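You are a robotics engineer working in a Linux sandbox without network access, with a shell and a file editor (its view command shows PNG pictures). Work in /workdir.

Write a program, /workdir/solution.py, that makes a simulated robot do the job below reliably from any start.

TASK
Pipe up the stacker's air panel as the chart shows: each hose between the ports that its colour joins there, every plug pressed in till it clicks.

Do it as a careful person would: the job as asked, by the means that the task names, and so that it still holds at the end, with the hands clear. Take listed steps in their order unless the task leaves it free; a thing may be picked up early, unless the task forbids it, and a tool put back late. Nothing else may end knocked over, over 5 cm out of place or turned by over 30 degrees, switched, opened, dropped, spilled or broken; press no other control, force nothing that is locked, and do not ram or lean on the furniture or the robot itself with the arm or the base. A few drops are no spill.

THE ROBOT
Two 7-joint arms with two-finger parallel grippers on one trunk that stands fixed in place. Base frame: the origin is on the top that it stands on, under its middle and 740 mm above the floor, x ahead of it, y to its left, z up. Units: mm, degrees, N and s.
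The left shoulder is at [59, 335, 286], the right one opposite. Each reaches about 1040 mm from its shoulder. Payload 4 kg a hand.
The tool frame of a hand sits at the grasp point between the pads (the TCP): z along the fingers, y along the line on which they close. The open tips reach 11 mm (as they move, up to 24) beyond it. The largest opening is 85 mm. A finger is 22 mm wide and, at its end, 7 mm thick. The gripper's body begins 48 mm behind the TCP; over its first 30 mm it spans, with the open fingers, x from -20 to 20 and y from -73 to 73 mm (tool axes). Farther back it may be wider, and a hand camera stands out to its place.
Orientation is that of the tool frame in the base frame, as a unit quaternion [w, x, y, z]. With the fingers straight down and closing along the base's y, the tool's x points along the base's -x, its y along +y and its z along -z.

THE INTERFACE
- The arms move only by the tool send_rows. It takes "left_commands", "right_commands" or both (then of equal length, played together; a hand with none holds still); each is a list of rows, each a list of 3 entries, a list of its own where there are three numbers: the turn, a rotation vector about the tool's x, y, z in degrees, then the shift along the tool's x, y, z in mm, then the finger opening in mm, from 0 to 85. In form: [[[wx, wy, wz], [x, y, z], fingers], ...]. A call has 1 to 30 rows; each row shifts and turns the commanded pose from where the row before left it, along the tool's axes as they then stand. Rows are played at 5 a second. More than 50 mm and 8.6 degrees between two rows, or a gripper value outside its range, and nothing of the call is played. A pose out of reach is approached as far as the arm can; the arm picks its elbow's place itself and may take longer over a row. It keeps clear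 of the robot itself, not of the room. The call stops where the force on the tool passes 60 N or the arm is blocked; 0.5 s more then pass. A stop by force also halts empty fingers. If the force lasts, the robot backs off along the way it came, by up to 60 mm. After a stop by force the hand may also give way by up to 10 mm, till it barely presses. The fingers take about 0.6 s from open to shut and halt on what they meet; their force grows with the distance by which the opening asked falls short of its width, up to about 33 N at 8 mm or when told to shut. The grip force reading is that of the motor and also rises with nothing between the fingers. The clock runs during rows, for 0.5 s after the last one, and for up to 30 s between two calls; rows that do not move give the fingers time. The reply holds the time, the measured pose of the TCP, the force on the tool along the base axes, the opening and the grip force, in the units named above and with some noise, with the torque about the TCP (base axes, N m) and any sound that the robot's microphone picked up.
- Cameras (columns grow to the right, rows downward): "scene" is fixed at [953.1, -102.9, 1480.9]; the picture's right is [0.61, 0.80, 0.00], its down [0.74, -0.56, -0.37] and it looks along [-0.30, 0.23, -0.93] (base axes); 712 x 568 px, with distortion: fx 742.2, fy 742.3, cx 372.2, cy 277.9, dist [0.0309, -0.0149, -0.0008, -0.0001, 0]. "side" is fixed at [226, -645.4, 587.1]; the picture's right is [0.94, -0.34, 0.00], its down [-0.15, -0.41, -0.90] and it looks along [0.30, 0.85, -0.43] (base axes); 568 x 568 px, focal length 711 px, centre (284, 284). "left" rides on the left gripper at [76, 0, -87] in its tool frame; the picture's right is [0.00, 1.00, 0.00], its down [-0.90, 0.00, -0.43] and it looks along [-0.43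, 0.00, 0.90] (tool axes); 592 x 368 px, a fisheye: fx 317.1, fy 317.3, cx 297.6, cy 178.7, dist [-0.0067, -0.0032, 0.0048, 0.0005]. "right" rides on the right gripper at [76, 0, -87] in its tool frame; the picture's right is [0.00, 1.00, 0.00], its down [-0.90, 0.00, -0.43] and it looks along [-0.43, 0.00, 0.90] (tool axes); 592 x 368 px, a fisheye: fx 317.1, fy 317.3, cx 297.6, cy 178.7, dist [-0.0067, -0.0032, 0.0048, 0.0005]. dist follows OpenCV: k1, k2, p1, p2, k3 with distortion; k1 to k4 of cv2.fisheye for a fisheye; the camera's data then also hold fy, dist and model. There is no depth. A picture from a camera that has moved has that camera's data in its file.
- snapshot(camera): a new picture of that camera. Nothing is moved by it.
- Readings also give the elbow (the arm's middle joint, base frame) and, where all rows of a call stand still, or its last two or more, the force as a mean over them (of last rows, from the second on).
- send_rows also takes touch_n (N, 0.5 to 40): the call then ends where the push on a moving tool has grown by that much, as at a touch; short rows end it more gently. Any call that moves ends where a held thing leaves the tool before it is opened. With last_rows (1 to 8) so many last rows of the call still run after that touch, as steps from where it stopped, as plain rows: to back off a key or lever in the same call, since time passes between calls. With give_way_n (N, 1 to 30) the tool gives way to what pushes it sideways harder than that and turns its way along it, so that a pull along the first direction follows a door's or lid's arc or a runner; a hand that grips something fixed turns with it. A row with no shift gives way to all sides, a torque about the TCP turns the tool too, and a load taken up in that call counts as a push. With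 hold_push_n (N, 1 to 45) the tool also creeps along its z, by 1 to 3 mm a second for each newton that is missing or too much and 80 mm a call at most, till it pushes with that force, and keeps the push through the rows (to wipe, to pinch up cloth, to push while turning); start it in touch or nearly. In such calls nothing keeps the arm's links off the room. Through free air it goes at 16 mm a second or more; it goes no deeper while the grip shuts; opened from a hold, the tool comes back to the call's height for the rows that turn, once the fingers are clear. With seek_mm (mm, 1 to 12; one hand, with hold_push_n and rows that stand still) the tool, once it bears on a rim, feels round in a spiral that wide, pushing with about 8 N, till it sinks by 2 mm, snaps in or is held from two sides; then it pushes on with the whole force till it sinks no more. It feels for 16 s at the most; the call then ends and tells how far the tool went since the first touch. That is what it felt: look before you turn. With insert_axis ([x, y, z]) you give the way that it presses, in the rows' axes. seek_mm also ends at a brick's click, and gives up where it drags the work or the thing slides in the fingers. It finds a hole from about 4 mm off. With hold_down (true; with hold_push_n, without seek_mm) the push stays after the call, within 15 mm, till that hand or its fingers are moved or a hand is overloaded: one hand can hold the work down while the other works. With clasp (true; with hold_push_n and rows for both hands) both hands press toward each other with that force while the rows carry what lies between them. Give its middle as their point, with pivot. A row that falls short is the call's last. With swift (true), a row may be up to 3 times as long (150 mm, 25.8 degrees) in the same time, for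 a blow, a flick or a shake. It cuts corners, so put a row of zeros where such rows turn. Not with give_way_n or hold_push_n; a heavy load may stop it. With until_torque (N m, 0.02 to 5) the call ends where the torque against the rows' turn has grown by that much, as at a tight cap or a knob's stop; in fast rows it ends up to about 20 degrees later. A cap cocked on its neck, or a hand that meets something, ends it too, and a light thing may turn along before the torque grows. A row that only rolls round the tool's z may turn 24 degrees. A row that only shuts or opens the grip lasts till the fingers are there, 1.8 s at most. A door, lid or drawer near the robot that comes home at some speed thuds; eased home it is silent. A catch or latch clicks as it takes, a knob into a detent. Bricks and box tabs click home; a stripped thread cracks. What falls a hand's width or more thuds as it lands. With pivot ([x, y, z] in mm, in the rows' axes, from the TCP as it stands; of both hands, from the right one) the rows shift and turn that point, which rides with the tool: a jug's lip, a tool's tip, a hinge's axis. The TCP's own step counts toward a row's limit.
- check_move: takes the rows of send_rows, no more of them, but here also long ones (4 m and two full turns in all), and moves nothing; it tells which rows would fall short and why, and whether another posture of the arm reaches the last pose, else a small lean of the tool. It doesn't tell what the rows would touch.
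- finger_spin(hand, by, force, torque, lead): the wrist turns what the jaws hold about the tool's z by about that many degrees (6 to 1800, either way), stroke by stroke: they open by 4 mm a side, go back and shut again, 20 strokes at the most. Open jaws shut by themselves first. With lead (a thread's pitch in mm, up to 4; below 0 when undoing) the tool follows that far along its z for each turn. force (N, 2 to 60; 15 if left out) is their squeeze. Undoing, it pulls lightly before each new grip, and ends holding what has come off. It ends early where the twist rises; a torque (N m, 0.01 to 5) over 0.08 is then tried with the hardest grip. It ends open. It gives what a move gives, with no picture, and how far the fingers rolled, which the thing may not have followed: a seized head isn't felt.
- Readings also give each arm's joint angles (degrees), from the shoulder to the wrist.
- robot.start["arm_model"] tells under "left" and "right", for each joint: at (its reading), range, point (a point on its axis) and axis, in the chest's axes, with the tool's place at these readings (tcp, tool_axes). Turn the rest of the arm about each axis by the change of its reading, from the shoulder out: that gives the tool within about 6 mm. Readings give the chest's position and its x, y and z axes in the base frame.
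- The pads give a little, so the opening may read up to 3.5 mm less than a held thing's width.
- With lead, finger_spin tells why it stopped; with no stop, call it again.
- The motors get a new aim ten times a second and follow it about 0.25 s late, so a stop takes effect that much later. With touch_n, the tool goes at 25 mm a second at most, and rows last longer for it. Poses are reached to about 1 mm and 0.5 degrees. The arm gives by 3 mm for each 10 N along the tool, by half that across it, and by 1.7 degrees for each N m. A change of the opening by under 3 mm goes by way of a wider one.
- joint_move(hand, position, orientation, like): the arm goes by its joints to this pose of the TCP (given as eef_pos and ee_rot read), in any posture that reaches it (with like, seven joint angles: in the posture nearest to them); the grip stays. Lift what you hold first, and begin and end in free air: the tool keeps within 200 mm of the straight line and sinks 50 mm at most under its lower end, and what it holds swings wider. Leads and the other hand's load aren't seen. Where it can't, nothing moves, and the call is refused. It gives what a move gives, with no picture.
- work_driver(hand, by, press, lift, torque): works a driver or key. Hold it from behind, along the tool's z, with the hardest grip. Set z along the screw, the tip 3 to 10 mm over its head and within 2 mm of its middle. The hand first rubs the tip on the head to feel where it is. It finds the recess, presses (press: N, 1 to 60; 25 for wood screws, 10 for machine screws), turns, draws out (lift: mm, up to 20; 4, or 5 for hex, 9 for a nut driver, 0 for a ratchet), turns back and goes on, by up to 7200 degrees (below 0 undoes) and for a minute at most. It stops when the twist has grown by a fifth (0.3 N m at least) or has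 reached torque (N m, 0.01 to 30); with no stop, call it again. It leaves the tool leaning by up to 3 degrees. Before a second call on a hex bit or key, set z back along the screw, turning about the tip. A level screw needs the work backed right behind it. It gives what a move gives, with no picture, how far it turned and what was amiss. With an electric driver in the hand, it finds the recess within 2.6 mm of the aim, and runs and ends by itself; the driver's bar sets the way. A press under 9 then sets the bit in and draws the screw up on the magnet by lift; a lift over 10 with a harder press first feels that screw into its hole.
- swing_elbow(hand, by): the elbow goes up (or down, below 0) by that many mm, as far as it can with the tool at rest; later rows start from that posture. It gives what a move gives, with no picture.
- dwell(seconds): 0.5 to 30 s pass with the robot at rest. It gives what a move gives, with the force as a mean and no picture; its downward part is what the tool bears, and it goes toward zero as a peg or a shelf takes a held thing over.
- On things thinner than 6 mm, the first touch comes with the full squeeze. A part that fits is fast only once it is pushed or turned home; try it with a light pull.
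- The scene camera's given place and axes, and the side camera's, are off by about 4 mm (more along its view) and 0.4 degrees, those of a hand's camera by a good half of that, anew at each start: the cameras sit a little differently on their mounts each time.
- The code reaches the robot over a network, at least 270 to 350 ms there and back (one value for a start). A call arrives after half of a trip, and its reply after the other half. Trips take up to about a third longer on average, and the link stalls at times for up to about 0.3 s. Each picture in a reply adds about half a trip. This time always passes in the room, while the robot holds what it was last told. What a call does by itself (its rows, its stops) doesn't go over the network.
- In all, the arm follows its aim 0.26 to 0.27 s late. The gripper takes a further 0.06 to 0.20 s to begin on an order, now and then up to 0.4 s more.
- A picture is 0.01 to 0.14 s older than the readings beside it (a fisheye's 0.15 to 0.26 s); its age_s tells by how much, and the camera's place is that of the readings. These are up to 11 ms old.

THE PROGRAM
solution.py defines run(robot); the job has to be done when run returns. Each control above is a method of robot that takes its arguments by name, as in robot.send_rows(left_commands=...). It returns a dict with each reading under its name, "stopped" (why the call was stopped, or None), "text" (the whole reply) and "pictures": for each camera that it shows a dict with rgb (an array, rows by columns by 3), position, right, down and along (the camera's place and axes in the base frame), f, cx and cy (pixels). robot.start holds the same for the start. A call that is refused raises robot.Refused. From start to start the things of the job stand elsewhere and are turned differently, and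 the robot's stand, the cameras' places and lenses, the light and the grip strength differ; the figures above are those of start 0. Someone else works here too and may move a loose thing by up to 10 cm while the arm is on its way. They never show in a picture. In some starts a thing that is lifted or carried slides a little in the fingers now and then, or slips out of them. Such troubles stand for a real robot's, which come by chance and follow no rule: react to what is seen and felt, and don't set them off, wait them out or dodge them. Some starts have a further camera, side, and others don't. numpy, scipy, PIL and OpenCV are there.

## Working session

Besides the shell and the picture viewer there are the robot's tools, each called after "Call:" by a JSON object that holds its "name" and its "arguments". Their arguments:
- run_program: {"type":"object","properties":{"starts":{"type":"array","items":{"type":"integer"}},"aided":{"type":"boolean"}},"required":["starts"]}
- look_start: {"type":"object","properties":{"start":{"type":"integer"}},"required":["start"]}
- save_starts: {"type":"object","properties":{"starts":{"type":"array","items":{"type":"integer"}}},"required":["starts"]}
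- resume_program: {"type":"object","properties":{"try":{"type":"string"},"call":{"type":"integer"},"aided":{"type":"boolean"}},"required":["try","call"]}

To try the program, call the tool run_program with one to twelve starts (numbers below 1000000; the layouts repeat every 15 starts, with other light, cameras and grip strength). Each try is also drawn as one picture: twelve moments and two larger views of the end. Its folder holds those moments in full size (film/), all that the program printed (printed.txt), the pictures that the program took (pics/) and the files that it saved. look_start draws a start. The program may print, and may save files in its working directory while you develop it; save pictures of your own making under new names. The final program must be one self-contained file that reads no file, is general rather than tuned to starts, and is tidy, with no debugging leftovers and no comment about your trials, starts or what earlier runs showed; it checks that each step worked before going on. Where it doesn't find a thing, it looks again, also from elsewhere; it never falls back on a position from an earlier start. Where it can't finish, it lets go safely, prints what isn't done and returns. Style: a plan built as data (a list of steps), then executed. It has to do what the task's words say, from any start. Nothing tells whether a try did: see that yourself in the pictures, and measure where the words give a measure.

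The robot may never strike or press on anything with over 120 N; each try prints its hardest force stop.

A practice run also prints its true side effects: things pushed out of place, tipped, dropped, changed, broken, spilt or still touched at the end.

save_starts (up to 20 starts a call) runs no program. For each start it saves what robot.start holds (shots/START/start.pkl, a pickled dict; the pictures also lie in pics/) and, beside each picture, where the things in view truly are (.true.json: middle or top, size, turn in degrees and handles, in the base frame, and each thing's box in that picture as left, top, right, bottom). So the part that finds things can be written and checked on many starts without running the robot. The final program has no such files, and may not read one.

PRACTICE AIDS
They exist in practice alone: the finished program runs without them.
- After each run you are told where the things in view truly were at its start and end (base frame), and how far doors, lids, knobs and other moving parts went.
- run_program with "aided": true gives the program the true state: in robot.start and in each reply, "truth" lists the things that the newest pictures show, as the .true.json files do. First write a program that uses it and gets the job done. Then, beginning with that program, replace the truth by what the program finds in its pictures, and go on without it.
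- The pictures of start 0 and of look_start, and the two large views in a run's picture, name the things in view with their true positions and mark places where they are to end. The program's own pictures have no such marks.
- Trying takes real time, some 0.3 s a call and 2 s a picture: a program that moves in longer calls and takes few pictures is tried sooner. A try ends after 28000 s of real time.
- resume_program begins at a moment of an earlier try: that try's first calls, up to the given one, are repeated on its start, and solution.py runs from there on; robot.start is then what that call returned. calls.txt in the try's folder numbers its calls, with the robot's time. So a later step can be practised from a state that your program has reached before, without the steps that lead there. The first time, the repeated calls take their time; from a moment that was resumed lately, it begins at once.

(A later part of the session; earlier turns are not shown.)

```bash
cd /workdir/dev; sed -n 1,330p src/70_plan.py
```

```text
# ---------------------------------------------------------------- choosing how to hold and seat a plug

TILTS = np.arange(35.0, 76.0, 10.0)   # of the fingers toward the nipple, from square to the plug
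PICK_TILTS = 3                        # of these, so many suit a plug that lies on the bench
ROLLS = np.arange(0.0, 360.0, 15.0)   # the sides of a plug that the hand may come from
BENDS = (-102.0, 102.0)               # from that side round to the other plug, as a hose hangs if it isn't twisted
NARROW_OPENING, OPENING, WIDE_OPENING = 23.0, 32.0, 48.0
HOVER = NIPPLE_LENGTH + 12.0          # over its seat, where a plug is held before it is pressed in
LIFT = 165.0                          # at which a hose hangs free of the panel from a plug that is held nipple down
BACKS = (0, 18, 45, 75, 105)          # how far behind a plug its hose may be held to move it
HURDLE_GAPS = np.array([12, 30, 55])  # by which a plug's middle may pass over another hose
HASTES = np.array([1, 0.45, 2.2])     # for a plug that turns evenly, early or late on its way
STAGING_COST = 14.0                   # of laying a hose out anew before it is picked up
TANGLE_COST = 60.0                    # of lifting a hose so that it brings another one along
PAUSE_COST = 3.0                      # of leaving a hose half fitted for a while
HAND_COSTS = np.array([0.0, 2.0])


def grip_pose(tilt, depth, side=1, back=0.0):
    """The tool in a plug's frame; side 1 has the camera at the nipple's end.

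    The pads' tips go this deep past the axis and stay 4 mm short of the port, or that much farther back.
    """
    t = np.radians(np.asarray(tilt, float))[..., None]
    z, along = np.cos(t) * [-1, 0, 0] + np.sin(t) * UP, np.sin(t) * [1, 0, 0] + np.cos(t) * UP
    place = np.where(t < 0, -2.0, SLEEVE_HALF - 4 - 22 * np.cos(t)).clip(-9) - np.asarray(back)[..., None]
    corner = np.multiply.outer(depth, [-1, 0, 0]) + place * UP
    return Pose(corner + np.where(t < 0, -11, 11) * along - 23.5 * z, frame(z, np.asarray(side)[..., None] * along))


def grip_depth(plug):
    return 7.0 if plug.lying else 9.5


def cheapest(costs, most):
    """The indices of the lowest costs that aren't blocked, lowest first."""
    order = np.argsort(costs, None)[:most]
    return zip(*np.unravel_index(order[costs.ravel()[order] < BLOCKED], costs.shape))


def strain(swing, twist, side):
    """The cost of swinging an arch round its seated plug, and of turning the other plug beyond that.

    The hand starts at this angle from under the arch; if it is turned past there, the hose is wound round it.
    """
    return 3 * (swing / 100) ** 4 + 3 * (twist / 90) ** 2 + 3 * (twist / 110) ** 6 + 80 * (side * (side + twist) < 0)


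def at_angles(costs, angles):
    """Costs that are given at even steps round the compass, for these angles."""
    return np.interp(angles, np.linspace(0, 360, len(costs), endpoint=False), costs, period=360)


@dataclass
class Handling:
    """One way to take a plug and bring it somewhere."""
    hand: str
    plug: Plug
    start: Pose             # the plug's frame as it is taken
    grip: Pose              # the tool in that frame
    way: list               # the frames that it then passes in straight lines
    cost: float
    end: Pose               # the plug's frame where it is let go
    port: str = None        # None if it is only set down elsewhere
    bend: float = None      # for a hose that is to hang free: the compass angle from the frame's x to the other plug
    back: float = 0.0       # how far behind the plug its hose is held
    prospects: dict = None  # for a first plug, by port: the costs of its rolls and of the other plug's landings
    stands: tuple = None    # postures to come in from, with their costs and tool poses


class Planner:
    """Weighs the ways to hold plugs, by hand, tilt and roll, against what is in the way."""

    def __init__(self, rig, room, pilot):
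        self.rig, self.room, self.pilot = rig, room, pilot
        self.shunned = []  # tool poses of handlings that failed
        self.staged = {colour: [] for colour in COLOURS}  # where each hose has been laid out
        self.kept = {}
        self.pauses = {}   # for a hose that waits half fitted: its first port, and the hose that is fitted meanwhile

    def hard_cost(self, tools, opening=OPENING):
        """The cost of the hand's nearness to bench, panel, chart and robot."""
        spheres = hand_spheres(opening)
        points = tools.points(spheres[:, :3])
        bench = self.room.bench_gap(points) - spheres[:, 3]
        pads, rest = bench[..., :PADS].min(-1), bench[..., PADS:].min(-1)
        blocks = np.where(points[..., :PADS, 2] > 16, bench[..., :PADS], np.inf).min(-1)
        far = (self.room.far_gap(points) - spheres[:, 3]).min(-1)
        cost = 2 * shortfall(pads, 3) + 9 * shortfall(blocks, 4) + 10 * shortfall(rest, 14) + 14 * shortfall(far, 45)
        return cost + BLOCKED * ((pads < -1.5) | (rest < 1) | (far < 8))

    @staticmethod
    def soft_cost(tools, cloud, lifts=(45, 90, 145, 205)):
        """The cost of the hand's nearness to hoses at these poses, as it backs off, and above them."""
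        spheres = hand_spheres(OPENING)
        ways = [tools.backed(back) for back in (0, 35, 70)] + [tools.shifted(lift * UP) for lift in lifts]
        touch = np.max([cloud.cost(way.points(spheres[:, :3]), spheres[:, 3], 14).clip(0, 30) for way in ways[:4]], 0)
        return touch + snag_cost(np.min([cloud.clearance(way) for way in ways], 0))

    def reach_costs(self, tools):
        """The cost of the best posture of each arm for each pose."""
        costs = np.full((len(HANDS), len(tools.p)), BLOCKED)
        for cost, hand in zip(costs, HANDS):
            index, q = self.rig.arms[hand].postures(tools)
            np.minimum.at(cost, index, self.pilot.posture_cost(hand, q, hoses=False))
            cost += self.stretch_cost(hand, tools).clip(0, 15)
        return costs + HAND_COSTS[:, None]

    def rate(self, tools, own, clouds):
        """Costs by (what is in the way, hand, pose): first what is always there, then each cloud."""
        costs = np.zeros((1 + len(clouds), len(HANDS), len(tools.p)))
        costs[0] = self.hard_cost(tools) + sum(
            8 * shortfall(norm(tools.p - old.p) / 40 + norm(turn_of(old.R.T @ tools.R)) / 50, 1) for old in self.shunned)
        free = np.flatnonzero(costs[0, 0] < BLOCKED)
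        costs[0][:, free] += self.reach_costs(tools[free])
        free = np.flatnonzero(costs[0].min(0) < BLOCKED)
        if len(free):
            costs[0][:, free] += self.soft_cost(tools[free], own, [])
            for cost, cloud in zip(costs[1:], clouds):
                cost[:, free] = self.soft_cost(tools[free], cloud)
        return costs

    def holds(self, plug, hose, clouds):
        """The costs of holding this plug of this hose, by (what is in the way, hand, tilt, roll)."""
        tilt, roll = grid(TILTS, ROLLS)
        tools = plug.frames(roll) * grip_pose(tilt, grip_depth(plug))
        costs = self.rate(tools, Cloud(hose.beads(plug)), clouds)
        costs[0] += np.abs(tilt - 52) / 12 + (4 * (wrap(roll) / 15) ** 2 if plug.middle[2] < 20 and plug.lying else 0)
        for anchor in hose.seated:
            if anchor is not plug and not plug.lying:
                costs[0] += 30 * ramp(np.abs(wrap(roll - bearing(anchor.middle - plug.middle))), 58, 25)
        return costs.reshape(costs.shape[:2] + (len(TILTS), len(ROLLS)))

    def rough_holds(self, plug, hose):
        """Ways to take a plug, or its hose behind it, only to move it: frames, grips, how far behind, and costs by hand."""
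        found = []
        for back in BACKS[:2] if hose.traced is None else BACKS:
            straight = hose.straightened(plug, back)
            height = straight.at(-back)[2] - self.room.ground(straight.at(-back))
            low = straight.lying and height < 14
            tilt, side, roll = grid([-60, -45, -30, -15, 15, 35, 55], [1, -1], [-12, 0, 12] if low else ROLLS[::2])
            depth = np.clip(height - 1, 2, 10) if back else grip_depth(plug)
            starts, grips = straight.frames(roll), grip_pose(tilt, np.full(len(tilt), depth), side, back)
            costs = self.rate(starts * grips, Cloud(hose.beads(plug, back)), [self.pilot.cloud]).sum(0)
            costs += np.abs(wrap(roll)) / (4 if low else 40) * straight.lying + 0.5 * (side < 0) + 4 * (back > 0) + back / 20
            found.append((starts, grips, np.full(len(tilt), back), costs + 20 * ramp(plug.match, 0.65, 0.4)))
        starts, grips, backs, costs = zip(*found)
        return Pose.joined(starts), Pose.joined(grips), np.concatenate(backs), np.concatenate(costs, 1)

    def openings(self, work):
        """The openings with which to try reaching for a plug in turn: a narrow one fits between close neighbours."""
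        pads, hose = hand_spheres(OPENING)[:PADS], self.room.hoses[work.plug.colour]
        others = Cloud(self.room.cloud(hose.colour).beads, hose.beads(work.plug, work.back))
        crowded = others.cost((work.start * work.grip).points(pads[:, :3]), pads[:, 3], 3) > 1.5
        return [NARROW_OPENING] if crowded else [OPENING, NARROW_OPENING]

    def hanging(self, seated, azimuth):
        """The hose as it stands when one plug is seated and the arch points this way."""
        place = seated.middle * [1, 1, 0] + ARCH_SPAN * heading(azimuth)
        place = place + (self.room.ground(place) + SLEEVE_HALF + NIPPLE_LENGTH) * UP
        return Hose(seated.colour, [seated, Plug(seated.colour, place, -UP, GUESSED)])

    def landing_costs(self, port):
        """By compass angle from a first plug in this port: the risk that the other one lands on or against something."""
        azimuth, off, span = grid(ROLLS, [-6, 0, 6], ARCH_SPAN + np.array([-9, 0, 9]))
        places = self.room.port(port) * [1, 1, 0] + span[:, None] * heading(azimuth + off) + 31 * UP
        gaps = np.minimum(self.room.bench_gap(places) / 14, self.room.far_gap(places) / 35 + 0.34) - SLEEVE_RADIUS / 14
        return 20 * shortfall(gaps.clip(0), 1).reshape(len(ROLLS), -1).mean(1)

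    def sweep_cost(self, points):
        """The cost of what a hose that hangs through these points comes near, other than the bench and the panel."""
        return 2 * shortfall(self.room.far_gap(points).min(-1).clip(-30) - 10, 50) + 2 * self.pilot.cloud.cost(points, 12, 35).clip(0, 3)

    @staticmethod
    def drape_cost(work, tools):
        """The cost of tool poses in which the hose that hangs from the fingers would fall over the hand."""
        frames = tools * work.grip.inverse()
        in_tool = (hang(frames, work.bend)[..., 3:, :] - tools.p[..., None, :]) @ tools.R
        draped = ramp((in_tool @ HAND_HULL[:, :3].T + HAND_HULL[:, 3]).max(-1).min(-1), 10, -25)
        return 3 * draped + ramp(frames.R[..., 2, 0], -0.1, -0.7) + ramp(frames.R[..., 2, 2], 0.3, 0.9)

    def load_cost(self, work, tools):
        """The cost of tool poses by what becomes of the hose that hangs from the fingers."""
        points = hang(tools * work.grip.inverse(), work.bend)
        dragged = shortfall(self.room.bench_gap(points).min(-1).clip(-25), 25)
        overboard = ramp(self.room.edge_gap(points).mean(-1), 60, -30)
        return self.sweep_cost(points) + self.drape_cost(work, tools) + dragged + 0.6 * overboard + 0.15 * ramp(tools.p[..., 2], 250, 600)

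    def hoists(self, work, place, laying):
        """Frames at which a hose hangs just free of the bench, to lift it to from this frame or to lay it down from; with costs."""
        share, inward, more = grid([0, 0.35, 0.7, 1], [0, 70, 140], [0, 60])
        tipped = turn(share[:, None] * turn_of(self.upright(place.R[:, 2]))) @ place.R
        drop = hang(Pose(0 * tipped[..., 0], tipped), work.bend)[:, -1]
        shift = inward[:, None] * unit((self.rig.arms[work.hand].shoulder - place.p) * [1, 1, 0])
        if laying:
            shift = 0.6 * shift + place.R @ [0, -np.sign(work.bend) * (HAIRPIN_WIDTH + 7), 30] - drop
        tops = Pose((place.p + shift) * [1, 1, 0] + (22 + more - drop[:, 2])[:, None] * UP, tipped)
        way = Pose.joined([place.toward(tops[i], [0.25, 0.5, 0.75, 1]) for i in range(len(share))])
        tools, spheres = way * work.grip, hand_spheres(16)
        costs = (self.hard_cost(tools, 16) + self.stretch_cost(work.hand, tools, 0) + snag_cost(self.pilot.cloud.clearance(tools))
                 + self.pilot.cloud.cost(tools.points(spheres[:, :3]), spheres[:, 3], 14))
        swept = hang(way, work.bend)
        costs += 3 * self.sweep_cost(np.where(swept[..., 2:] > 25, swept, way.p[:, None] + 25 * UP))
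        costs = costs.reshape(len(share), -1).max(1) + 6 * self.load_cost(work, tops * work.grip)
        if laying:
            return tops, costs + inward / 15 + more / 60 + 2 * share
        tangled = self.pilot.cloud.cost(self.room.hoses[work.plug.colour].curve(), HOSE_RADIUS, 6) > 0.5
        return tops, costs + inward / 45 + (10 * share + 3 * (more == 0) if tangled else 0.5 * share + more / 60)

    def arch(self, colour):
        """The hose as it will stand in the end."""
        return Cloud(Hose(colour, [self.room.seated(colour, port) for port in self.room.hoses[colour].ports]).beads())

    def half_arch(self, colour, port):
        """The hose as it stands with one plug in this port and the other away from the panel's middle."""
        seated = self.room.seated(colour, port)
        return Cloud(self.hanging(seated, bearing(seated.middle - self.room.panel.points(PANEL_MIDDLE))).beads())

    def landed_costs(self, seated, clouds):
        """The costs of taking a first plug's partner, by (what is in the way, where it lands, hand, tilt, roll)."""
        landings = []
        for azimuth in ROLLS[::2]:
            hose = self.hanging(seated, azimuth)
            costs = self.holds(hose.plugs[1], hose, clouds)
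            drop = np.concatenate([hose.curve()[8::2], hose.plugs[1].middle + np.arange(0, 260, 20)[:, None] * UP])
            costs[0] += 12 * shortfall(self.room.far_gap(drop).min(), 45)
            costs[1:] += np.reshape([4 * cloud.cost(drop, 8, 30) for cloud in clouds], (-1, 1, 1, 1))
            landings.append(costs)
        return np.stack(landings, 1)

    def carry_costs(self, a, b, clouds):
        """The costs of bringing that partner to seat b, by (what is in the way, where it lands, hand, tilt, roll, new roll)."""
        share, out = np.array([0.2, 0.5, 0.8]), (b.middle - a.middle) * [1, 1, 0]
        swing = wrap(bearing(out) - ROLLS[::2])[:, None]
        places = (ARCH_SPAN + share * (norm(out) - ARCH_SPAN))[:, None] * heading(ROLLS[::2, None] + share * swing)
        twist = wrap(ROLLS - ROLLS[:, None] - swing[..., None])
        passed = ROLLS[:, None] + np.multiply.outer(share ** HASTES[:, None], swing[..., None] + twist)
        _, station, landing, _, _ = np.indices(passed.shape, sparse=True)
        passed = np.rint(passed / ROLLS[1]).astype(int) % len(ROLLS)
        held = a.frames(ROLLS) * grip_pose(TILTS[:, None], grip_depth(a))
        costs = []
        for cloud in [Cloud(), *clouds]:
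            height = max(130, cloud.hurdle(a.middle, b.middle) + HURDLE_GAPS[0])
            tools = held.shifted(places[:, :, None, None] + (height - a.middle[2]) * UP)
            cost = snag_cost(cloud.clearance(tools)) + [self.stretch_cost(hand, tools, 0) for hand in HANDS]
            costs.append(np.float32(cost.clip(0, 60))[:, landing, station, :, passed].max(1).min(0).transpose(0, 3, 4, 1, 2))
        strains = strain(swing[..., None], twist, wrap(ROLLS - ROLLS[::2, None] - 180)[..., None])
        return np.float32([costs[0] + strains[:, None, None]] + [cost - costs[0] for cost in costs[1:]])

    def tables(self, hose, clouds):
        """By first port: the costs of seating the first plug, of taking, carrying and seating the second, and of waiting.

        They are kept while the hoses in the way stay as they are.
        """
        key = (hose.colour, len(self.shunned), *(cloud.arches.tobytes() for cloud in clouds))
        if key not in self.kept:
            self.kept[key] = {}
            for a, b in itertools.permutations(self.room.seated(hose.colour, port) for port in hose.ports):
                places = a.middle[:2] + ARCH_SPAN * heading(ROLLS)[:, None, :2]
                waiting = [25 * shortfall(norm(places - cloud.arches[:, :2]).min(-1), 130) for cloud in clouds]
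                self.kept[key][a.port] = (
                    self.holds(a, Hose(a.colour, [a]), clouds), self.landed_costs(a, clouds), self.carry_costs(a, b, clouds),
                    self.holds(b, Hose(a.colour, [a, b]), clouds), np.array(waiting))

    def prospects(self, tables, present, coming):
        """By first port: the costs of the seating by (hand, tilt, roll), and of all the rest by where the other plug lands.

        Of what is in the way in the tables, some is present all along and some comes between the two plugs.
        """
        result = {}
        for port, (first, *rest, waiting) in tables.items():
            take, carry, second = (np.tensordot([1, *np.add(present, coming)], table, 1) for table in rest)
            finish = (take[..., None] + carry + second[:, :, None]).min((1, 2, 3, 4)).clip(0, 100)
            result[port] = (np.tensordot([1, *present], first, 1),
                            at_angles(finish, ROLLS) + self.landing_costs(port) + np.dot(coming, waiting))
        return result

    def outlook(self, hose):
        """A hose's prospects as things stand now."""
        port, inner = self.pauses.get(hose.colour, (None, None))
        if inner is None:
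            return self.prospects(self.tables(hose, [self.pilot.cloud]), [1], [0])
        prospects = self.prospects(self.tables(hose, [self.pilot.cloud, self.arch(inner)]), [1, 0], [0, 1])
        return {name: (first + 25 * (name != port), finish) for name, (first, finish) in prospects.items()}

    @staticmethod
    def seating_costs(prospects):
        """The cost of the whole hose by (first port, bend, hand, tilt, roll) of the first seating."""
        return np.array([[first + at_angles(finish, ROLLS + bend) for bend in BENDS] for first, finish in prospects.values()])

    def pick_costs(self, hose):
        """The cost of picking a loose hose up, by (plug, bend, hand, tilt), and the best rolls by (plug, hand, tilt)."""
        costs, rolls = np.full((len(hose.plugs), 2, len(HANDS), len(TILTS)), BLOCKED), []
        for cost, plug in zip(costs, hose.plugs):
            holds = self.holds(plug, hose, [self.room.cloud(hose.colour)]).sum(0) + 20 * ramp(plug.match, 0.65, 0.4)
            cost[hose.side(plug)] = holds.min(-1)
            rolls.append(ROLLS[holds.argmin(-1)])
        return costs, rolls

    def order(self):
        """The order in which the hoses are least in each other's way, as pairs of a colour and the plugs then seated.

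        Of two hoses that cross, one may wait with its first plug seated till the other is in.
        """
        hoses = self.room.hoses
        self.pilot.take_stock()
        arches = {colour: self.arch(colour) for colour in hoses}
        crossing = [(a, b) for a, b in itertools.permutations(hoses, 2) if arches[a].hurdle(*map(self.room.port, hoses[b].ports))]
        things, tables, picks = {}, {}, {}
        for colour, hose in hoses.items():
            things[colour] = {other: arches[other] for other in hoses if other != colour} | {
                port: self.half_arch(a, port) for a, b in crossing if b == colour for port in hoses[a].ports}
            tables[colour] = self.tables(hose, things[colour].values())
            picks[colour] = np.minimum(self.pick_costs(hose)[0], STAGING_COST + BLOCKED * (TILTS > TILTS[PICK_TILTS - 1]))

        def costs(colour, present, coming=()):
            prospects = self.prospects(tables[colour], *([int(name in names) for name in things[colour]] for names in (present, coming)))
            burdens = np.reshape([TANGLE_COST * hoses[colour].burden(plug, present) for plug in hoses[colour].plugs], (-1, 1, 1, 1))
            pick = (picks[colour] + burdens).min(0, initial=100)
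            return dict(zip(prospects, (self.seating_costs(prospects) + pick[..., None]).min((1, 2, 3, 4))))

        @functools.cache
        def rest(done):
            turns = [(min(costs(colour, done).values()), [(colour, 2)], {}) for colour in hoses if colour not in done]
            turns += [(cost + min(costs(b, done | {port}).values()) + PAUSE_COST, [(a, 1), (b, 2), (a, 2)], {a: (port, b)})
                      for a, b in crossing if not done & {a, b} for port, cost in costs(a, done, [b]).items()]
            plans = [(cost + after[0], steps + after[1], pauses | after[2]) for cost, steps, pauses in turns
                     for after in [rest(done | {colour for colour, _ in steps})]]
            return min(plans, key=lambda plan: plan[0], default=(0, [], {}))
```

```bash
cd /workdir/dev; sed -n 331,610p src/70_plan.py
```

```text
        _, steps, self.pauses = rest(frozenset())
        return steps

    def complete(self, option):
        """Adds to a handling the postures from which the arm can do all of it, and the least cost of these."""
        hand, pilot, arm = option.hand, self.pilot, self.rig.arms[option.hand]
        tool = option.start * option.grip
        q = arm.postures(Pose.joined([tool]))[1]
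        if not len(q):
            option.cost = BLOCKED
            return option
        if option.bend is not None:
            option.way, costs = self.lift_off(option, q)
        else:
            end, costs = pilot.trace(hand, q, [tool] + [pose * option.grip for pose in option.way])
            leaving = self.ways_out(hand, end, option.way[-1] * option.grip, pilot.cloud)[1]
            costs += leaving.reshape(-1, len(q)).min(0) / 2
        stands, coming, tools = self.ways_out(hand, q, tool, self.room.cloud())
        option.stands = stands, np.resize(costs, len(coming)) + coming / 2 + BLOCKED * (coming >= BLOCKED), tools
        option.cost += (option.stands[1] + 0.2 * pilot.travel_time(hand, option.stands[0])).min()
        return option

    def flight_costs(self, work, q, arrivals, costs):
        """An estimate for flying a hanging hose from each of these postures to the best of those that have these costs."""
        costs = np.abs(q[:, None] - arrivals).max(-1) / 40 + costs
        nearest = np.argsort(costs)[:, :4]
        if not nearest.size:
            return np.full(len(q), BLOCKED)
        passed = self.rig.arms[work.hand].chain(line(q[:, None], arrivals[nearest], 9)[1:-1])[2]
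        return (np.take_along_axis(costs, nearest, 1) + 6 * self.drape_cost(work, passed).max(0)).min(-1)

    def lift_off(self, work, q):
        """The best way up for a hose that is to be flown elsewhere, and the costs of it and of the flight from each of these postures."""
        arrivals, (tops, costs) = self.over(work)[:2], self.hoists(work, work.start, False)
        ways = [([], np.full(len(q), BLOCKED))]
        for i, in cheapest(costs, 6):
            way = [work.start.shifted(20 * UP), tops[i]]
            end, strains = self.pilot.trace(work.hand, q, [pose * work.grip for pose in [work.start, *way]])
            ways.append((way, costs[i] + strains + self.flight_costs(work, end, *arrivals)))
        return min(ways, key=lambda found: found[1].min())

    def ways_out(self, hand, q, tool, cloud):
        """The postures out in the open to which these lead in a straight line, their costs and tool poses."""
        exits = list(self.pilot.exits(hand, tool, cloud))
        traced = [self.pilot.trace(hand, q, [tool, end]) for end, _ in exits]
        return (np.concatenate([ends for ends, _ in traced]),
                np.concatenate([strain + cost for (_, strain), (_, cost) in zip(traced, exits)]),
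                Pose.joined([end for end, _ in exits for _ in q]))

    def over(self, work, end=None):
        """The postures from which a hanging hose can come straight down to its end or this one, their costs and tool poses."""
        end = end or work.end
        q = self.rig.arms[work.hand].postures(Pose.joined([end * work.grip]))[1]
        if work.port:
            tops = end.shifted(np.array([[150], [220], [300], [370]]) * UP)
            costs = np.array([6, 0, 0, 0]) + 4 * self.load_cost(work, tops * work.grip)
        else:
            tops, costs = self.hoists(work, end, True)
        found = [(q[:0], np.zeros(0), (tops * work.grip)[:0])]
        for i, in cheapest(costs, 5 if len(q) else 0):
            postures, strains = self.pilot.trace(work.hand, q, [end * work.grip, tops[i] * work.grip])
            found.append((postures, strains + costs[i], Pose.joined([tops[i] * work.grip] * len(q))))
        postures, costs, tools = zip(*found)
        return np.concatenate(postures), np.concatenate(costs), Pose.joined(tools)

    def best(self, options, most):
        """The cheapest of the first few handlings once their postures are worked out, or None."""
        best = None
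        for tried, option in enumerate(options):
            limit = BLOCKED if best is None else best.cost
            if best is not None and tried >= most:
                break
            if option.cost < limit - 1 and self.complete(option).cost < limit:
                best = option
        return best

    def first_plug(self, hose, fussy):
        """How to seat one plug of a hose that lies loose; None if it can't be or, when fussy, is better laid out anew."""
        self.pilot.take_stock(carried=hose.colour)
        prospects = self.outlook(hose)
        picks, rolls = self.pick_costs(hose)
        burdens = np.reshape([TANGLE_COST * hose.burden(plug) for plug in hose.plugs], (-1, 1, 1, 1))
        seatings = self.seating_costs(prospects)
        costs = seatings + (picks + burdens - burdens.min())[:, None, ..., None]
        costs[costs > seatings[..., :PICK_TILTS, :].min() + (STAGING_COST if fussy else 60)] = BLOCKED

        def options():
            for end, i, bend, hand, tilt, roll in cheapest(costs, 40):
                plug, port = hose.plugs[end], list(prospects)[i]
                start, seat = plug.frames(rolls[end][hand, tilt]), self.room.seated(hose.colour, port).frames(ROLLS[roll])
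                yield Handling(HANDS[hand], plug, start, grip_pose(TILTS[tilt], grip_depth(plug)), [],
                               costs[end, i, bend, hand, tilt, roll], seat, port, BENDS[bend],
                               prospects={name: (first[hand, tilt], finish) for name, (first, finish) in prospects.items()})

        return self.best(options(), 9)

    def turn_to_land(self, work, reluctance, unease):
        """Chooses a held first plug's port and roll anew for where the other plug is; tells whether they change.

        Reluctance is the cost of any change, unease that of staying about as it is.
        """
        rolls, ports = np.arange(0.0, 360.0, 5.0), list(work.prospects)
        change = np.abs(wrap(rolls - bearing(work.end.R[:, 0])))
        costs = np.array([at_angles(first, rolls) + at_angles(finish, rolls + work.bend) + change / 40 + reluctance * (change > 1)
                          + (4 + reluctance if port != work.port else unease * shortfall(change, 45))
                          for port, (first, finish) in work.prospects.items()])

        def option(i, j):
            seat = self.room.seated(work.plug.colour, ports[i]).frames(rolls[j])
            flight = self.flight_costs(work, self.rig.joints(work.hand)[None], *self.over(work, seat)[:2])[0]
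            return costs[i, j] + flight / 2, ports[i], seat

        stay = ports.index(work.port), change.argmin()
        better = [(i, j) for i, j in cheapest(costs, 60) if costs[i, j] < costs[stay]]
        options = [option(*stay)] + [option(i, j) for i, j in better[:3] + better[3::5]]
        best = min(options, key=lambda found: found[0])
        if best is not options[0]:
            _, work.port, work.end = best
        return best is not options[0]

    @staticmethod
    def upright(axis):
        """The least turn that stands a plug with this axis on its nipple."""
        return turn(unit(np.cross(axis, -UP)) * angle_between(axis, -UP))

    def second_plug(self, hose, fussy):
        """How to seat the plug that hangs from the arch; None if it can't be or, when fussy, is better stood elsewhere."""
        port = next(port for port in hose.ports if port != hose.seated[0].port)
        self.pilot.take_stock(carried=hose.colour)
        anchor, plug, seated = hose.seated[0], hose.loose[0], self.room.seated(hose.colour, port)
        takes = self.holds(plug, hose, [self.pilot.cloud]).sum(0)
        seats = self.holds(seated, Hose(hose.colour, [anchor, seated]), [self.pilot.cloud]).sum(0)
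        starts, ends = plug.frames(ROLLS), seated.frames(ROLLS)
        swing = wrap(bearing(seated.middle - anchor.middle) - bearing(plug.middle - anchor.middle))
        rolls = bearing(apply(self.upright(plug.axis), starts.R[..., 0]))[:, None]
        twist, side = wrap(ROLLS - rolls - swing), wrap(rolls - bearing(anchor.middle - plug.middle))
        costs = takes[..., None] + seats[:, :, None] + strain(swing, twist, side)
        if fussy and costs.min() > self.finish_costs(hose).min() + takes.min().clip(0, 5) + 2 * STAGING_COST:
            return None

        def options():
            for hand, tilt, i, j in cheapest(costs, 60):
                grip = grip_pose(TILTS[tilt], grip_depth(plug))
                way, cost = self.way_round(HANDS[hand], anchor, starts[i], ends[j], swing + twist[i, j], grip)
                yield Handling(HANDS[hand], plug, starts[i], grip, way, costs[hand, tilt, i, j] + cost, ends[j], port)

        return self.best(options(), 14)

    def pressing(self, hose, plug):
        """How to take a seated plug to press it once more, or None."""
        self.pilot.take_stock(carried=hose.colour)
        costs, seats = self.holds(plug, hose, [self.pilot.cloud]).sum(0), plug.frames(ROLLS)
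        return self.best((Handling(HANDS[hand], plug, seats[roll], grip_pose(TILTS[tilt], grip_depth(plug), back=3), [seats[roll]],
                                   costs[hand, tilt, roll], seats[roll], plug.port) for hand, tilt, roll in cheapest(costs, 30)), 6)

    def finish_costs(self, hose):
        """The cost of seating a hose's second plug, by the compass angle at which it would stand from the first."""
        return self.outlook(hose)[hose.seated[0].port][1]

    def badly_placed(self, hose):
        """Whether the plug that hangs from the arch is worth standing elsewhere."""
        self.pilot.take_stock(carried=hose.colour)
        costs = self.finish_costs(hose)
        return at_angles(costs, bearing(hose.loose[0].middle - hose.seated[0].middle)) > costs.min() + 1.5 * STAGING_COST

    def shifting(self, hose):
        """How to take the plug that hangs from the arch out of a bad place and stand it in a better one, or None."""
        self.pilot.take_stock(carried=hose.colour)
        anchor, plug = hose.seated[0], hose.loose[0]
        swings = wrap(ROLLS - bearing(plug.middle - anchor.middle))
        landings = self.finish_costs(hose) + np.abs(swings) / 15
        starts, grips, backs, takes = self.rough_holds(plug, hose)
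        options = []
        for (hand, i), (j,) in itertools.product(cheapest(takes, 6), cheapest(landings, 3)):
            yaws = swings[j] + np.array([0, -40, 40])
            ends = Pose(np.tile(self.hanging(anchor, ROLLS[j]).plugs[1].middle, (len(yaws), 1)),
                        spin(UP, yaws) @ self.upright(starts.R[i, :, 2]) @ starts.R[i])
            costs = self.rate(ends * grips[i], Cloud(), [self.pilot.cloud]).sum(0)[hand] + [0, 3, 3]
            for k, in cheapest(costs, 1):
                way, cost = self.way_round(HANDS[hand], anchor, starts[i], ends[k], yaws[k], grips[i])
                options.append(Handling(HANDS[hand], plug, starts[i], grips[i], way, takes[hand, i] + landings[j] + costs[k] + cost,
                                        ends[k], back=backs[i]))
        return self.best(sorted(options, key=lambda option: option.cost), 6)

    def way_round(self, hand, anchor, start, seat, yaw, grip):
        """The best way for a plug round the hose's seated end to just over its new seat, and its cost."""
        share, spheres, others = np.linspace(0, 1, 7), hand_spheres(16), self.pilot.cloud
        own = Cloud(Hose(anchor.colour, [anchor]).beads(anchor), Hose(anchor.colour, [anchor]).beads()[:30])
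        out = [(pose.p - anchor.middle) * [1, 1, 0] for pose in (start, seat)]
        angle = bearing(out[0]) + share * wrap(bearing(out[1]) - bearing(out[0]))
        tipped = turn(ramp(share, -0.1, 0.6)[:, None] * turn_of(turn(-yaw * UP) @ seat.R @ start.R.T)) @ start.R
        best, hurdle = (None, np.inf), others.hurdle(anchor.middle, seat.p)
        heights = hurdle + HURDLE_GAPS if hurdle > 100 else [115, 160, 205, 245, 280]
        for height, bulge, haste, ends in zip(*grid(heights, [0, -25, 45, 90], HASTES, [0.85, 0.55])):
            radius = norm(out[0]) + share * (norm(out[1]) - norm(out[0])) + bulge * np.sin(np.pi * share)
            level = np.maximum(height * np.array([ends, ends + 0.3, 1, 1, 1, ends + 0.3, ends]).clip(0, 1), max(start.p[2], seat.p[2]) + 40)
            taut = np.hypot(radius, 1.25 * (level - anchor.middle[2])).max()
            cost = 15 * ramp(taut, 240, 320) ** 2 + height / 200 + abs(bulge) / 200 + 0.5 * (haste != 1) + 1.5 * (ends < 0.8)
            if taut > 320 or cost > best[1]:
                continue
            places = anchor.middle * [1, 1, 0] + radius[:, None] * heading(angle) + level[:, None] * UP
            way = [Pose(p, R) for p, R in zip(places, spin(UP, yaw * share ** haste) @ tipped)] + [seat.shifted(HOVER * UP)]
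            frames = steps_through([start, *way], 22, 15)[1:]
            tools = frames * grip
            points = tools.points(spheres[:, :3])
            touch = (2 * others.cost(frames.points([[0, 0, s] for s in (20, 0, -25, -60)]), 7, 25)
                     + sum(cloud.cost(points, spheres[:, 3], 14) + snag_cost(cloud.clearance(tools)) for cloud in (others, own)))
            cost += touch.max() + self.hard_cost(tools[2:], 16).max() + self.stretch_cost(hand, tools, 0).max()
            best = min(best, (way, cost), key=lambda found: found[1])
        return best

    def wishes(self, hose, side):
        """The best ways to pick up a hose that is laid by a plug from which it turns to this side.

        Each is the hand, the tool's pose in that plug's frame and the cost of the rest.
        """
        costs = self.seating_costs(self.outlook(hose)).min((0, 4))[..., :PICK_TILTS]
        places = [Pose(plug.middle, np.eye(3)) for plug in Hose.laid(hose.colour, Pose(0 * UP, np.eye(3)), side).plugs]
        wishes = [(HANDS[hand], places[end] * grip_pose(TILTS[tilt], 7.0), costs[side ^ end, hand, tilt] + 3 * end)
                  for end, hand, tilt in np.ndindex(costs.shape)]
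        wishes.sort(key=lambda wish: wish[2])
        return [wish for wish in wishes[:6] if wish[2] < wishes[0][2] + 20]

    def places(self, plug, hose, side):
        """Frames in which this plug could lie on the bench for its hose to be picked up well, and their costs."""
        place, wishes = Pose(SLEEVE_RADIUS * UP, frame([1, 0, 0], UP)), self.wishes(hose, side)
        laid = Hose.laid(hose.colour, place, side)
        shape = place.local(np.concatenate([laid.curve()[::3]] + [end.at(np.array([22, -12])) for end in laid.plugs]))
        x, y, yaw = grid(np.arange(-390, 391, 30), np.arange(-390, 391, 30), ROLLS)
        frames = Pose(plug.middle * [1, 1, 0] + np.stack([x, y, SLEEVE_RADIUS + 0 * x], -1), frame(heading(yaw), UP))
        points = frames.points(shape) * [1, 1, 0] + SLEEVE_RADIUS * UP
        outside = self.room.outside(points).max(-1)
        frames, points, outside = (v[outside < 40] for v in (frames, points, outside))
        body = frames.points([[0, 0, 24], [0, 0, 0], [0, 0, -35]])
        ground = self.room.ground(frames.points([(0, y, z) for y in (-28, 28) for z in (-35, 0, 35)]))
        costs = (4 * ramp(outside, 0, 40) + 10 * shortfall(self.room.bench_gap(points + 22 * UP).min(-1), 24)
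                 + 20 * shortfall(self.room.far_gap(points).min(-1), 50) + self.pilot.cloud.cost(points, 4, 20).clip(0, 4)
                 + 8 * self.pilot.cloud.cost(body, 10, 25) + 12 * shortfall(self.room.edge_gap(points).min(-1) - 15, 45)
                 + BLOCKED * (self.room.edge_gap(points).min(-1) < 25) + BLOCKED * (ground.max(-1) > 0))
        costs += norm(frames.p - plug.middle) / 130 + angle_between(frames.R[..., 2], plug.axis) / 80
        costs += sum(7 * shortfall(norm(frames.p - place), 300) for place in self.staged[plug.colour])
        rest = np.array([cost + 2 * self.stretch_cost(hand, frames * tool) for hand, tool, cost in wishes])
        keep = np.argsort(costs + rest.min(0))[:400]
        frames, costs = frames[keep], costs[keep] + np.min(
            [cost[keep] + 2 * self.rate(frames[keep] * tool, Cloud(), [self.pilot.cloud]).sum(0)[HANDS.index(hand)]
             for (hand, tool, _), cost in zip(wishes, rest)], 0)
        return frames[costs < BLOCKED], costs[costs < BLOCKED]

    def stretch_cost(self, hand, tools, lift=LIFT):
        """A quick estimate of how far an arm must stretch to reach these poses and lift from them."""
        spare = np.minimum(self.rig.arms[hand].spare(tools), self.rig.arms[hand].spare(tools.shifted(lift * UP)))
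        return 7 * shortfall(spare, 60) + BLOCKED * (spare < LEAST_SPARE)

    def put_downs(self, frames, costs, hand, grip, most):
        """The best frames in which to let a plug go at these places, its nipple dipped if need be, with their costs."""
        place, dip = grid(np.arange(len(costs)), [0, 15, 30])
        ends = frames[place] * Pose(dip[:, None] * [0.27, 0, 0], spin(np.array([0, -1.0, 0]), dip))
        total = costs[place] + dip / 15 + self.stretch_cost(hand, ends * grip)
        keep = np.argsort(total)[:200]
        total = total[keep] + self.rate(ends[keep] * grip, Cloud(), [self.pilot.cloud]).sum(0)[HANDS.index(hand)]
        return [(ends[keep[i]], total[i]) for i, in cheapest(total, most)]

    def staging(self, hose):
        """How to lay a hose out anew so that it can be picked up at a useful tilt, or None."""
        self.pilot.take_stock(carried=hose.colour)
        options = []
        for plug in hose.plugs:
            starts, grips, backs, takes = self.rough_holds(plug, hose)
            frames, costs = self.places(plug, hose, hose.side(plug))
            costs += 15 * shortfall(norm(frames.p - plug.middle) + angle_between(frames.R[..., 2], plug.axis), 90)
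            costs += TANGLE_COST * hose.burden(plug)
            for hand, i in cheapest(takes, 6 if len(costs) else 0):
                options += [Handling(HANDS[hand], plug, starts[i], grips[i], [], takes[hand, i] + cost, end,
                                     bend=BENDS[hose.side(plug)], back=backs[i])
                            for end, cost in self.put_downs(frames, costs, HANDS[hand], grips[i], 9)[::3]]
        return self.best(sorted(options, key=lambda option: option.cost), 10)
```

```bash
cd /workdir/dev; cat src/80_job.py
```

```text
# ---------------------------------------------------------------- the job

class Job:
    """Fits the hoses with the hand that the scout uses."""

    def __init__(self, robot):
        self.rig, self.room = Rig(robot), Room()
        self.pilot = Pilot(self.rig, self.room)
        self.planner = Planner(self.rig, self.room, self.pilot)
        self.scout = Scout(self.rig, self.room, self.pilot)
        self.tried = None  # the handling under way, as it was planned
        self.work = None   # the same while the fingers are at the plug, with the grip as it was found to be
        self.misses = dict.fromkeys(COLOURS, 0)   # how often in a row the fingers didn't get a plug
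        self.tangles = dict.fromkeys(COLOURS, 0)  # how often a hose was laid down again as it didn't hang free

    @property
    def hand(self):
        return self.scout.hand

    @property
    def holding(self):
        if self.work is None or self.rig.opening[self.hand] > 0:
            return False
        return (13.5 if self.work.port else 1.5) < self.rig.width(self.hand) < 17.5

    @property
    def held(self):
        """The frame of the plug in the fingers."""
        return self.rig.pose(self.hand) * self.work.grip.inverse()

    def take(self, option):
        """Closes the fingers on a plug, after a last look at it from close by."""
        rig, hand, hose = self.rig, option.hand, self.room.hoses[option.plug.colour]
        self.tried = option
        self.misses[hose.colour] += 1
        self.scout.use(hand)
        if abs(rig.width(hand) - OPENING) > 3:
            rig.stay(hand, opening=OPENING)
        self.pilot.take_stock(hand)
        self.pilot.travel(hand, *option.stands)
        tool = option.start * option.grip
        away = rig.pose(hand).p - tool.p
        if norm(away) > 100 and rig.move(hand, tool.shifted(75 * unit(away)), mm=10, touch_n=8):
            raise Setback(f"the hand met something on its way to the {hose.colour} plug")
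        plug = option.plug if option.plug.port else self.last_look(hose, option.plug)
        if option.back > ROOT_LENGTH:
            trace_hose(self.scout.views[-6:], hose)
        straight = hose.straightened(plug, option.back)
        if norm(straight.at(-option.back) - option.start.points([0, 0, -option.back])) > 25:
            raise Setback(f"the {hose.colour} hose isn't where it was")
        place = Pose(straight.middle, frame(straight.axis, option.start.R[:, 0]))
        if option.back and option.start.points([0, 0, -option.back])[2] < 20:
            place = place.shifted(((option.start * option.grip).p - (place * option.grip).p) * UP)
        self.work = replace(option, plug=plug, start=place)
        self.reach_in(place * option.grip, self.planner.openings(self.work))
        rig.stay(hand, opening=0)
        if not self.holding:
            raise Setback(f"the fingers closed to {rig.width(hand):.0f} mm, not on the {hose.colour} plug")
        self.misses[hose.colour] = 0
        inside, flat = rig.pose(hand).inverse() * place, np.array([1, 0, 1])
        self.work.grip = Pose(inside.p * flat, frame(inside.R[:, 2] * flat, inside.R[:, 0] * flat)).inverse()

    def last_look(self, hose, expected):
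        """The plug as it is seen now; one that hangs from an arch may be hidden, as long as it isn't seen elsewhere."""
        seen = self.scout.refresh(hose)
        plug = min(seen, key=lambda plug: norm(plug.middle - expected.middle), default=None)
        if (plug and norm(plug.middle - expected.middle) < 14 and angle_between(plug.axis, expected.axis) < 16
                and (len(plug.views) > 1 or plug.flat)):
            return plug
        if hose.seated and not any(plug.match > CLEAR_MATCH for plug in seen):
            hose.plugs = hose.seated + [expected]
            return expected
        raise Setback(f"the {hose.colour} plug isn't where it was")

    def reach_in(self, tool, openings):
        """Brings the open fingers round a plug, with one opening after the other till they get there."""
        rig, hand = self.rig, self.hand
        near = tool.shifted(22 * unit(rig.pose(hand).p - tool.p))
        for opening in openings:
            if not rig.move(hand, near, mm=8, opening=opening, touch_n=12):
                rig.move(hand, tool, mm=4, touch_n=6 if opening == OPENING else 10)
            if norm(rig.pose(hand).p - tool.p) < 4.3:
                return
        raise Setback(f"the fingers met something on their way to the {self.work.plug.colour} plug")

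    def carry(self, *frames, **options):
        """Takes the held plug straight through these frames."""
        stopped = self.rig.move(self.hand, *(pose * self.work.grip for pose in frames), **options)
        if stopped or not self.holding:
            raise Setback(f"carrying the {self.work.plug.colour} plug failed: {stopped or 'it left the fingers'}")

    def fly(self):
        """Takes the held plug, with the whole hose hanging from it, to high over where it is to end."""
        self.pilot.take_stock(self.hand, self.work.plug.colour)
        self.pilot.travel(self.hand, *self.planner.over(self.work), functools.partial(self.planner.load_cost, self.work))
        if not self.holding:
            raise Setback(f"the {self.work.plug.colour} plug left the fingers")

    def turn_for(self, other, above, reluctance, unease=0):
        """Flies a held first plug from this frame to a better way of seating it, if its partner's place calls for one; tells so."""
        work = self.work
        if other is not None:
            work.bend = wrap(bearing(other.middle - self.held.p) - bearing(self.held.R[:, 0]))
        port, end = work.port, work.end
        if not self.planner.turn_to_land(work, reluctance, unease):
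            return False
        self.carry(above, mm=12)
        try:
            self.fly()
        except Unreachable:
            work.port, work.end = port, end
            self.fly()
        return True

    def line_up(self):
        """Brings a first plug to just over its port, turned so that the other plug comes down on free ground."""
        work, colour = self.work, self.work.plug.colour
        self.fly()
        for _ in range(3):
            hanging = self.scout.hanging(colour, self.held.p)
            if not self.turn_for(hanging, self.held, 0.4):
                break
        for attempt in range(3):
            above = self.held
            self.carry(work.end.shifted(HOVER * UP), mm=12)
            landed = self.scout.partner(colour, self.held.p, 45)
            if not hanging and not landed and self.tangles[colour] < 2:
                self.tangles[colour] += 1
                self.carry(above, mm=12)
                raise Setback(f"the other end of the {colour} hose doesn't hang free")
            perched = landed and (landed.middle[2] > 39 or angle_between(landed.axis, -UP) > 28)
            if not landed or not self.turn_for(landed, above, 6 if attempt < 2 else BLOCKED, 14 * perched):
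                break

    def push_home(self, aim, seek):
        """From just over its port, presses the held plug in at this frame, harder and harder; tells whether it clicked."""
        rig, hand, work, snaps = self.rig, self.hand, self.work, self.rig.snaps

        def height():
            return self.held.p[2] - aim.p[2]

        def hopeful():
            return rig.snaps == snaps and self.holding and norm((self.held.p - aim.p)[:2]) < 10.5

        def press():
            for push in (16, 22, 28):
                if hopeful() and height() > -5:
                    on_rim = height() > (NIPPLE_LENGTH - 3.5 if push == 16 else 5)
                    rig.press(hand, push, seek if on_rim else None)
            rig.press(hand, 2)

        rig.move(hand, aim.shifted((NIPPLE_LENGTH + 4) * UP) * work.grip, mm=4, touch_n=8)
        rig.move(hand, aim.shifted(3 * UP) * work.grip, mm=2, touch_n=5)
        press()
        if hopeful() and -5 < height() < 5 and norm((self.held.p - aim.p)[:2]) < 5:
            self.grip_higher()
            press()
        return rig.snaps > snaps

    def grip_higher(self):
        """Takes a new hold farther up a plug that is nearly home, as the pads may be resting on the port."""
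        rig, hand, work = self.rig, self.hand, self.work
        rig.stay(hand, opening=NARROW_OPENING)
        rig.move(hand, work.end.shifted(7 * UP) * work.grip, mm=3, touch_n=8)
        rig.stay(hand, opening=0)
        work.grip = work.end.shifted(2 * UP).inverse() * rig.pose(hand)

    def press_in(self):
        """Seats the plug that is held just over its port, and lets go of it."""
        work, hose = self.work, self.room.hoses[self.work.plug.colour]
        for seek, nearer in ((5, 0), (6, 5), (9, 0)):
            clicked = self.push_home(work.end.shifted(nearer * work.end.R[:, 0]), seek)
            if clicked or not self.holding:
                break
            self.carry(self.held.shifted(NIPPLE_LENGTH * UP), work.end.shifted(HOVER * UP), mm=3)
        else:
            raise Setback(f"the {hose.colour} plug didn't click into {work.port}")
        plug = self.room.seated(hose.colour, work.port)
        hose.plugs = [plug] + hose.seated if hose.seated else self.planner.hanging(plug, bearing(work.end.R[:, 0]) + work.bend).plugs
        hose.path = None
        self.let_go(OPENING)
        if not clicked or self.scout.gaping(self.scout.look(), plug):
            plug.port, plug.match = None, GUESSED
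            raise Setback(f"the {hose.colour} plug isn't in {work.port}")

    def set_down(self, end):
        """Lowers the held plug to this frame, or till it rests on something, and lets go of it."""
        self.rig.move(self.hand, end * self.work.grip, mm=4, touch_n=5)
        hose, plug = self.room.hoses[self.work.plug.colour], self.work.plug
        if hose.seated:
            hose.plugs, hose.path = hose.seated + [Plug(hose.colour, end.p, end.R[:, 2], GUESSED)], None
        elif end is not self.work.start:
            lying = Pose(end.p * [1, 1, 0] + SLEEVE_RADIUS * UP, frame(end.R[:, 2] * [1, 1, 0], UP))
            hose.plugs, hose.path = Hose.laid(hose.colour, lying, int(self.work.bend > 0)).plugs, None
            self.planner.staged[hose.colour].append(end.p)
        self.let_go(WIDE_OPENING if plug.lying and not hose.seated else OPENING)

    def let_go(self, opening):
        self.work = self.tried = None
        self.scout.views = []
        self.rig.stay(self.hand, opening=opening)
        self.pilot.back_off(self.hand)

    def shift(self, move):
        self.take(move)
        self.carry(*move.way, mm=12)
        if move.bend is not None:
            self.fly()
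            self.carry(move.end.shifted(14 * UP), mm=12)
        self.set_down(move.end)

    def prepare(self, hose, plan, remedy):
        """Finds a hose's loose plugs and a good way to seat one, first moving it as the remedy says if there is none."""
        for attempt in range(4):
            self.scout.locate(hose)
            option = plan(hose, fussy=attempt < 2)
            if attempt == 3 or option is not None and self.misses[hose.colour] % 4 < 2:
                break
            move = remedy(hose)
            if move is None:
                option = option or plan(hose, fussy=False)
                break
            self.shift(move)
        if option is None:
            raise Stuck(f"no {hose.colour} plug can be taken as it lies")
        return option

    def seat_first(self, hose):
        self.take(self.prepare(hose, self.planner.first_plug, self.planner.staging))
        self.carry(*self.work.way, mm=15)
        self.line_up()
        self.press_in()

    def seat_second(self, hose):
        self.take(self.prepare(hose, self.planner.second_plug, self.planner.shifting))
        self.carry(self.work.start.shifted(15 * UP), mm=8)
        self.carry(*self.work.way, mm=10, touch_n=9)
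        self.press_in()
        trace_hose([self.scout.look(), self.scout.scene()], hose)

    def press_again(self, hose, plug):
        option = self.planner.pressing(hose, plug)
        if option is None:
            raise Stuck(f"the plug in {plug.port} may be unlatched, and can't be reached")
        self.take(option)
        for push in (16, 22, 2):
            self.rig.press(self.hand, push)
        plug.tugged = False
        self.let_go(OPENING)

    def stand_aside(self, hose):
        """Sees to it that the loose plug of a hose that is to wait stands out of the way."""
        self.scout.locate(hose)
        move = self.planner.shifting(hose) if self.planner.badly_placed(hose) else None
        if move is not None:
            self.shift(move)
            self.scout.locate(hose)

    def fit(self, colour, plugs=2):
        """Goes on with a hose till so many of its plugs are seated."""
        hose = self.room.hoses[colour]
        if self.rig.pops:
            self.scout.check_ports()
        if plugs == 2:
            self.planner.pauses.pop(colour, None)
        if not hose.seated:
            self.seat_first(hose)
        if len(hose.seated) < 2:
            self.seat_second(hose) if plugs == 2 else self.stand_aside(hose)
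        for plug in hose.seated:
            if plug.tugged and plugs == 2:
                self.press_again(hose, plug)

    def put_back(self):
        """Takes a held second plug back the way it came."""
        work = self.work
        passed = work.way[:np.argmin([norm(pose.p - self.held.p) for pose in [work.start, *work.way]])]
        if passed:
            self.carry(*passed[::-1], work.start.shifted(HOVER * UP), mm=12)
        self.set_down(work.start)

    def lay_down(self):
        """Lays a hose that is held by one plug on a free part of the bench."""
        work, hose = self.work, self.room.hoses[self.work.plug.colour]
        if norm(self.held.p - work.start.p) < 30:
            return self.set_down(work.start)
        self.rig.move(self.hand, self.rig.pose(self.hand).shifted(max(0, LIFT + 45 - self.held.p[2]) * UP), mm=15)
        self.pilot.take_stock(carried=hose.colour)
        places = self.planner.places(work.plug, hose, int(work.bend > 0))
        for end, _ in self.planner.put_downs(*places, self.hand, work.grip, 30)[::3]:
            work.end, work.port = end, None
            with contextlib.suppress(Unreachable):
                self.fly()
                self.carry(end.shifted(14 * UP), mm=12)
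                return self.set_down(end)

    def recover(self):
        """Frees the hand after a setback, and no longer trusts what was known of the hose's loose plugs."""
        if self.tried is None:
            return
        hose, grip = self.room.hoses[self.tried.plug.colour], self.tried.grip
        self.planner.shunned += [self.tried.start * grip] + ([self.work.end * grip] if self.holding else [])
        self.tried = None
        if self.holding and not self.work.plug.port:
            with contextlib.suppress(Setback):
                self.put_back() if hose.seated else self.lay_down()
        if self.holding and not hose.seated:
            tool = self.rig.pose(self.hand)
            self.rig.move(self.hand, tool.shifted(-tool.p[2] * UP), mm=5, touch_n=4)
        hose.plugs = hose.seated + [Plug(hose.colour, plug.middle, plug.axis, GUESSED) for plug in hose.loose]
        if self.work is not None:
            self.let_go(OPENING)

    def clear_hands(self):
        self.pilot.park(self.hand)


@dataclass
class Step:
    what: str
    action: object
    arguments: tuple = ()
    tries: int = 3


def execute(job, plan):
    """Does the steps in turn, each again after a setback; returns those that stay undone."""
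    undone = []
    for step in plan:
        for attempt in itertools.count(1):
            try:
                step.action(*step.arguments)
                break
            except Setback as setback:
                print(f"{step.what}: {setback}")
                with contextlib.suppress(Setback):
                    job.recover()
                if attempt == step.tries or isinstance(setback, Stuck):
                    undone.append(step.what)
                    break
    return undone


def run(robot):
    job = Job(robot)
    scout, hoses = job.scout, job.room.hoses
    for step in [Step("find the panel", scout.find_panel), Step("read the chart", scout.read_chart),
                 Step("survey the ports", scout.survey_ports), Step("find the hoses", scout.find_hoses)]:
        if execute(job, [step]):
            print(f"Not done: no hose is fitted, as the robot couldn't {step.what}.")
            return
    turns = job.planner.order()
    for _ in range(4):
        execute(job, [Step(f"fit the {colour} hose", job.fit, (colour, plugs), tries=6) for colour, plugs in turns]
                + [Step("check the ports", scout.check_ports)])
        turns = [(colour, 2) for colour, hose in hoses.items() if not hose.fitted]
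        if not turns:
            break
    undone = [f"fit the {colour} hose" for colour, _ in turns] + execute(job, [Step("clear the hands", job.clear_hands)])
    print("Not done: " + "; ".join(undone) if undone else "All hoses are in.")
```

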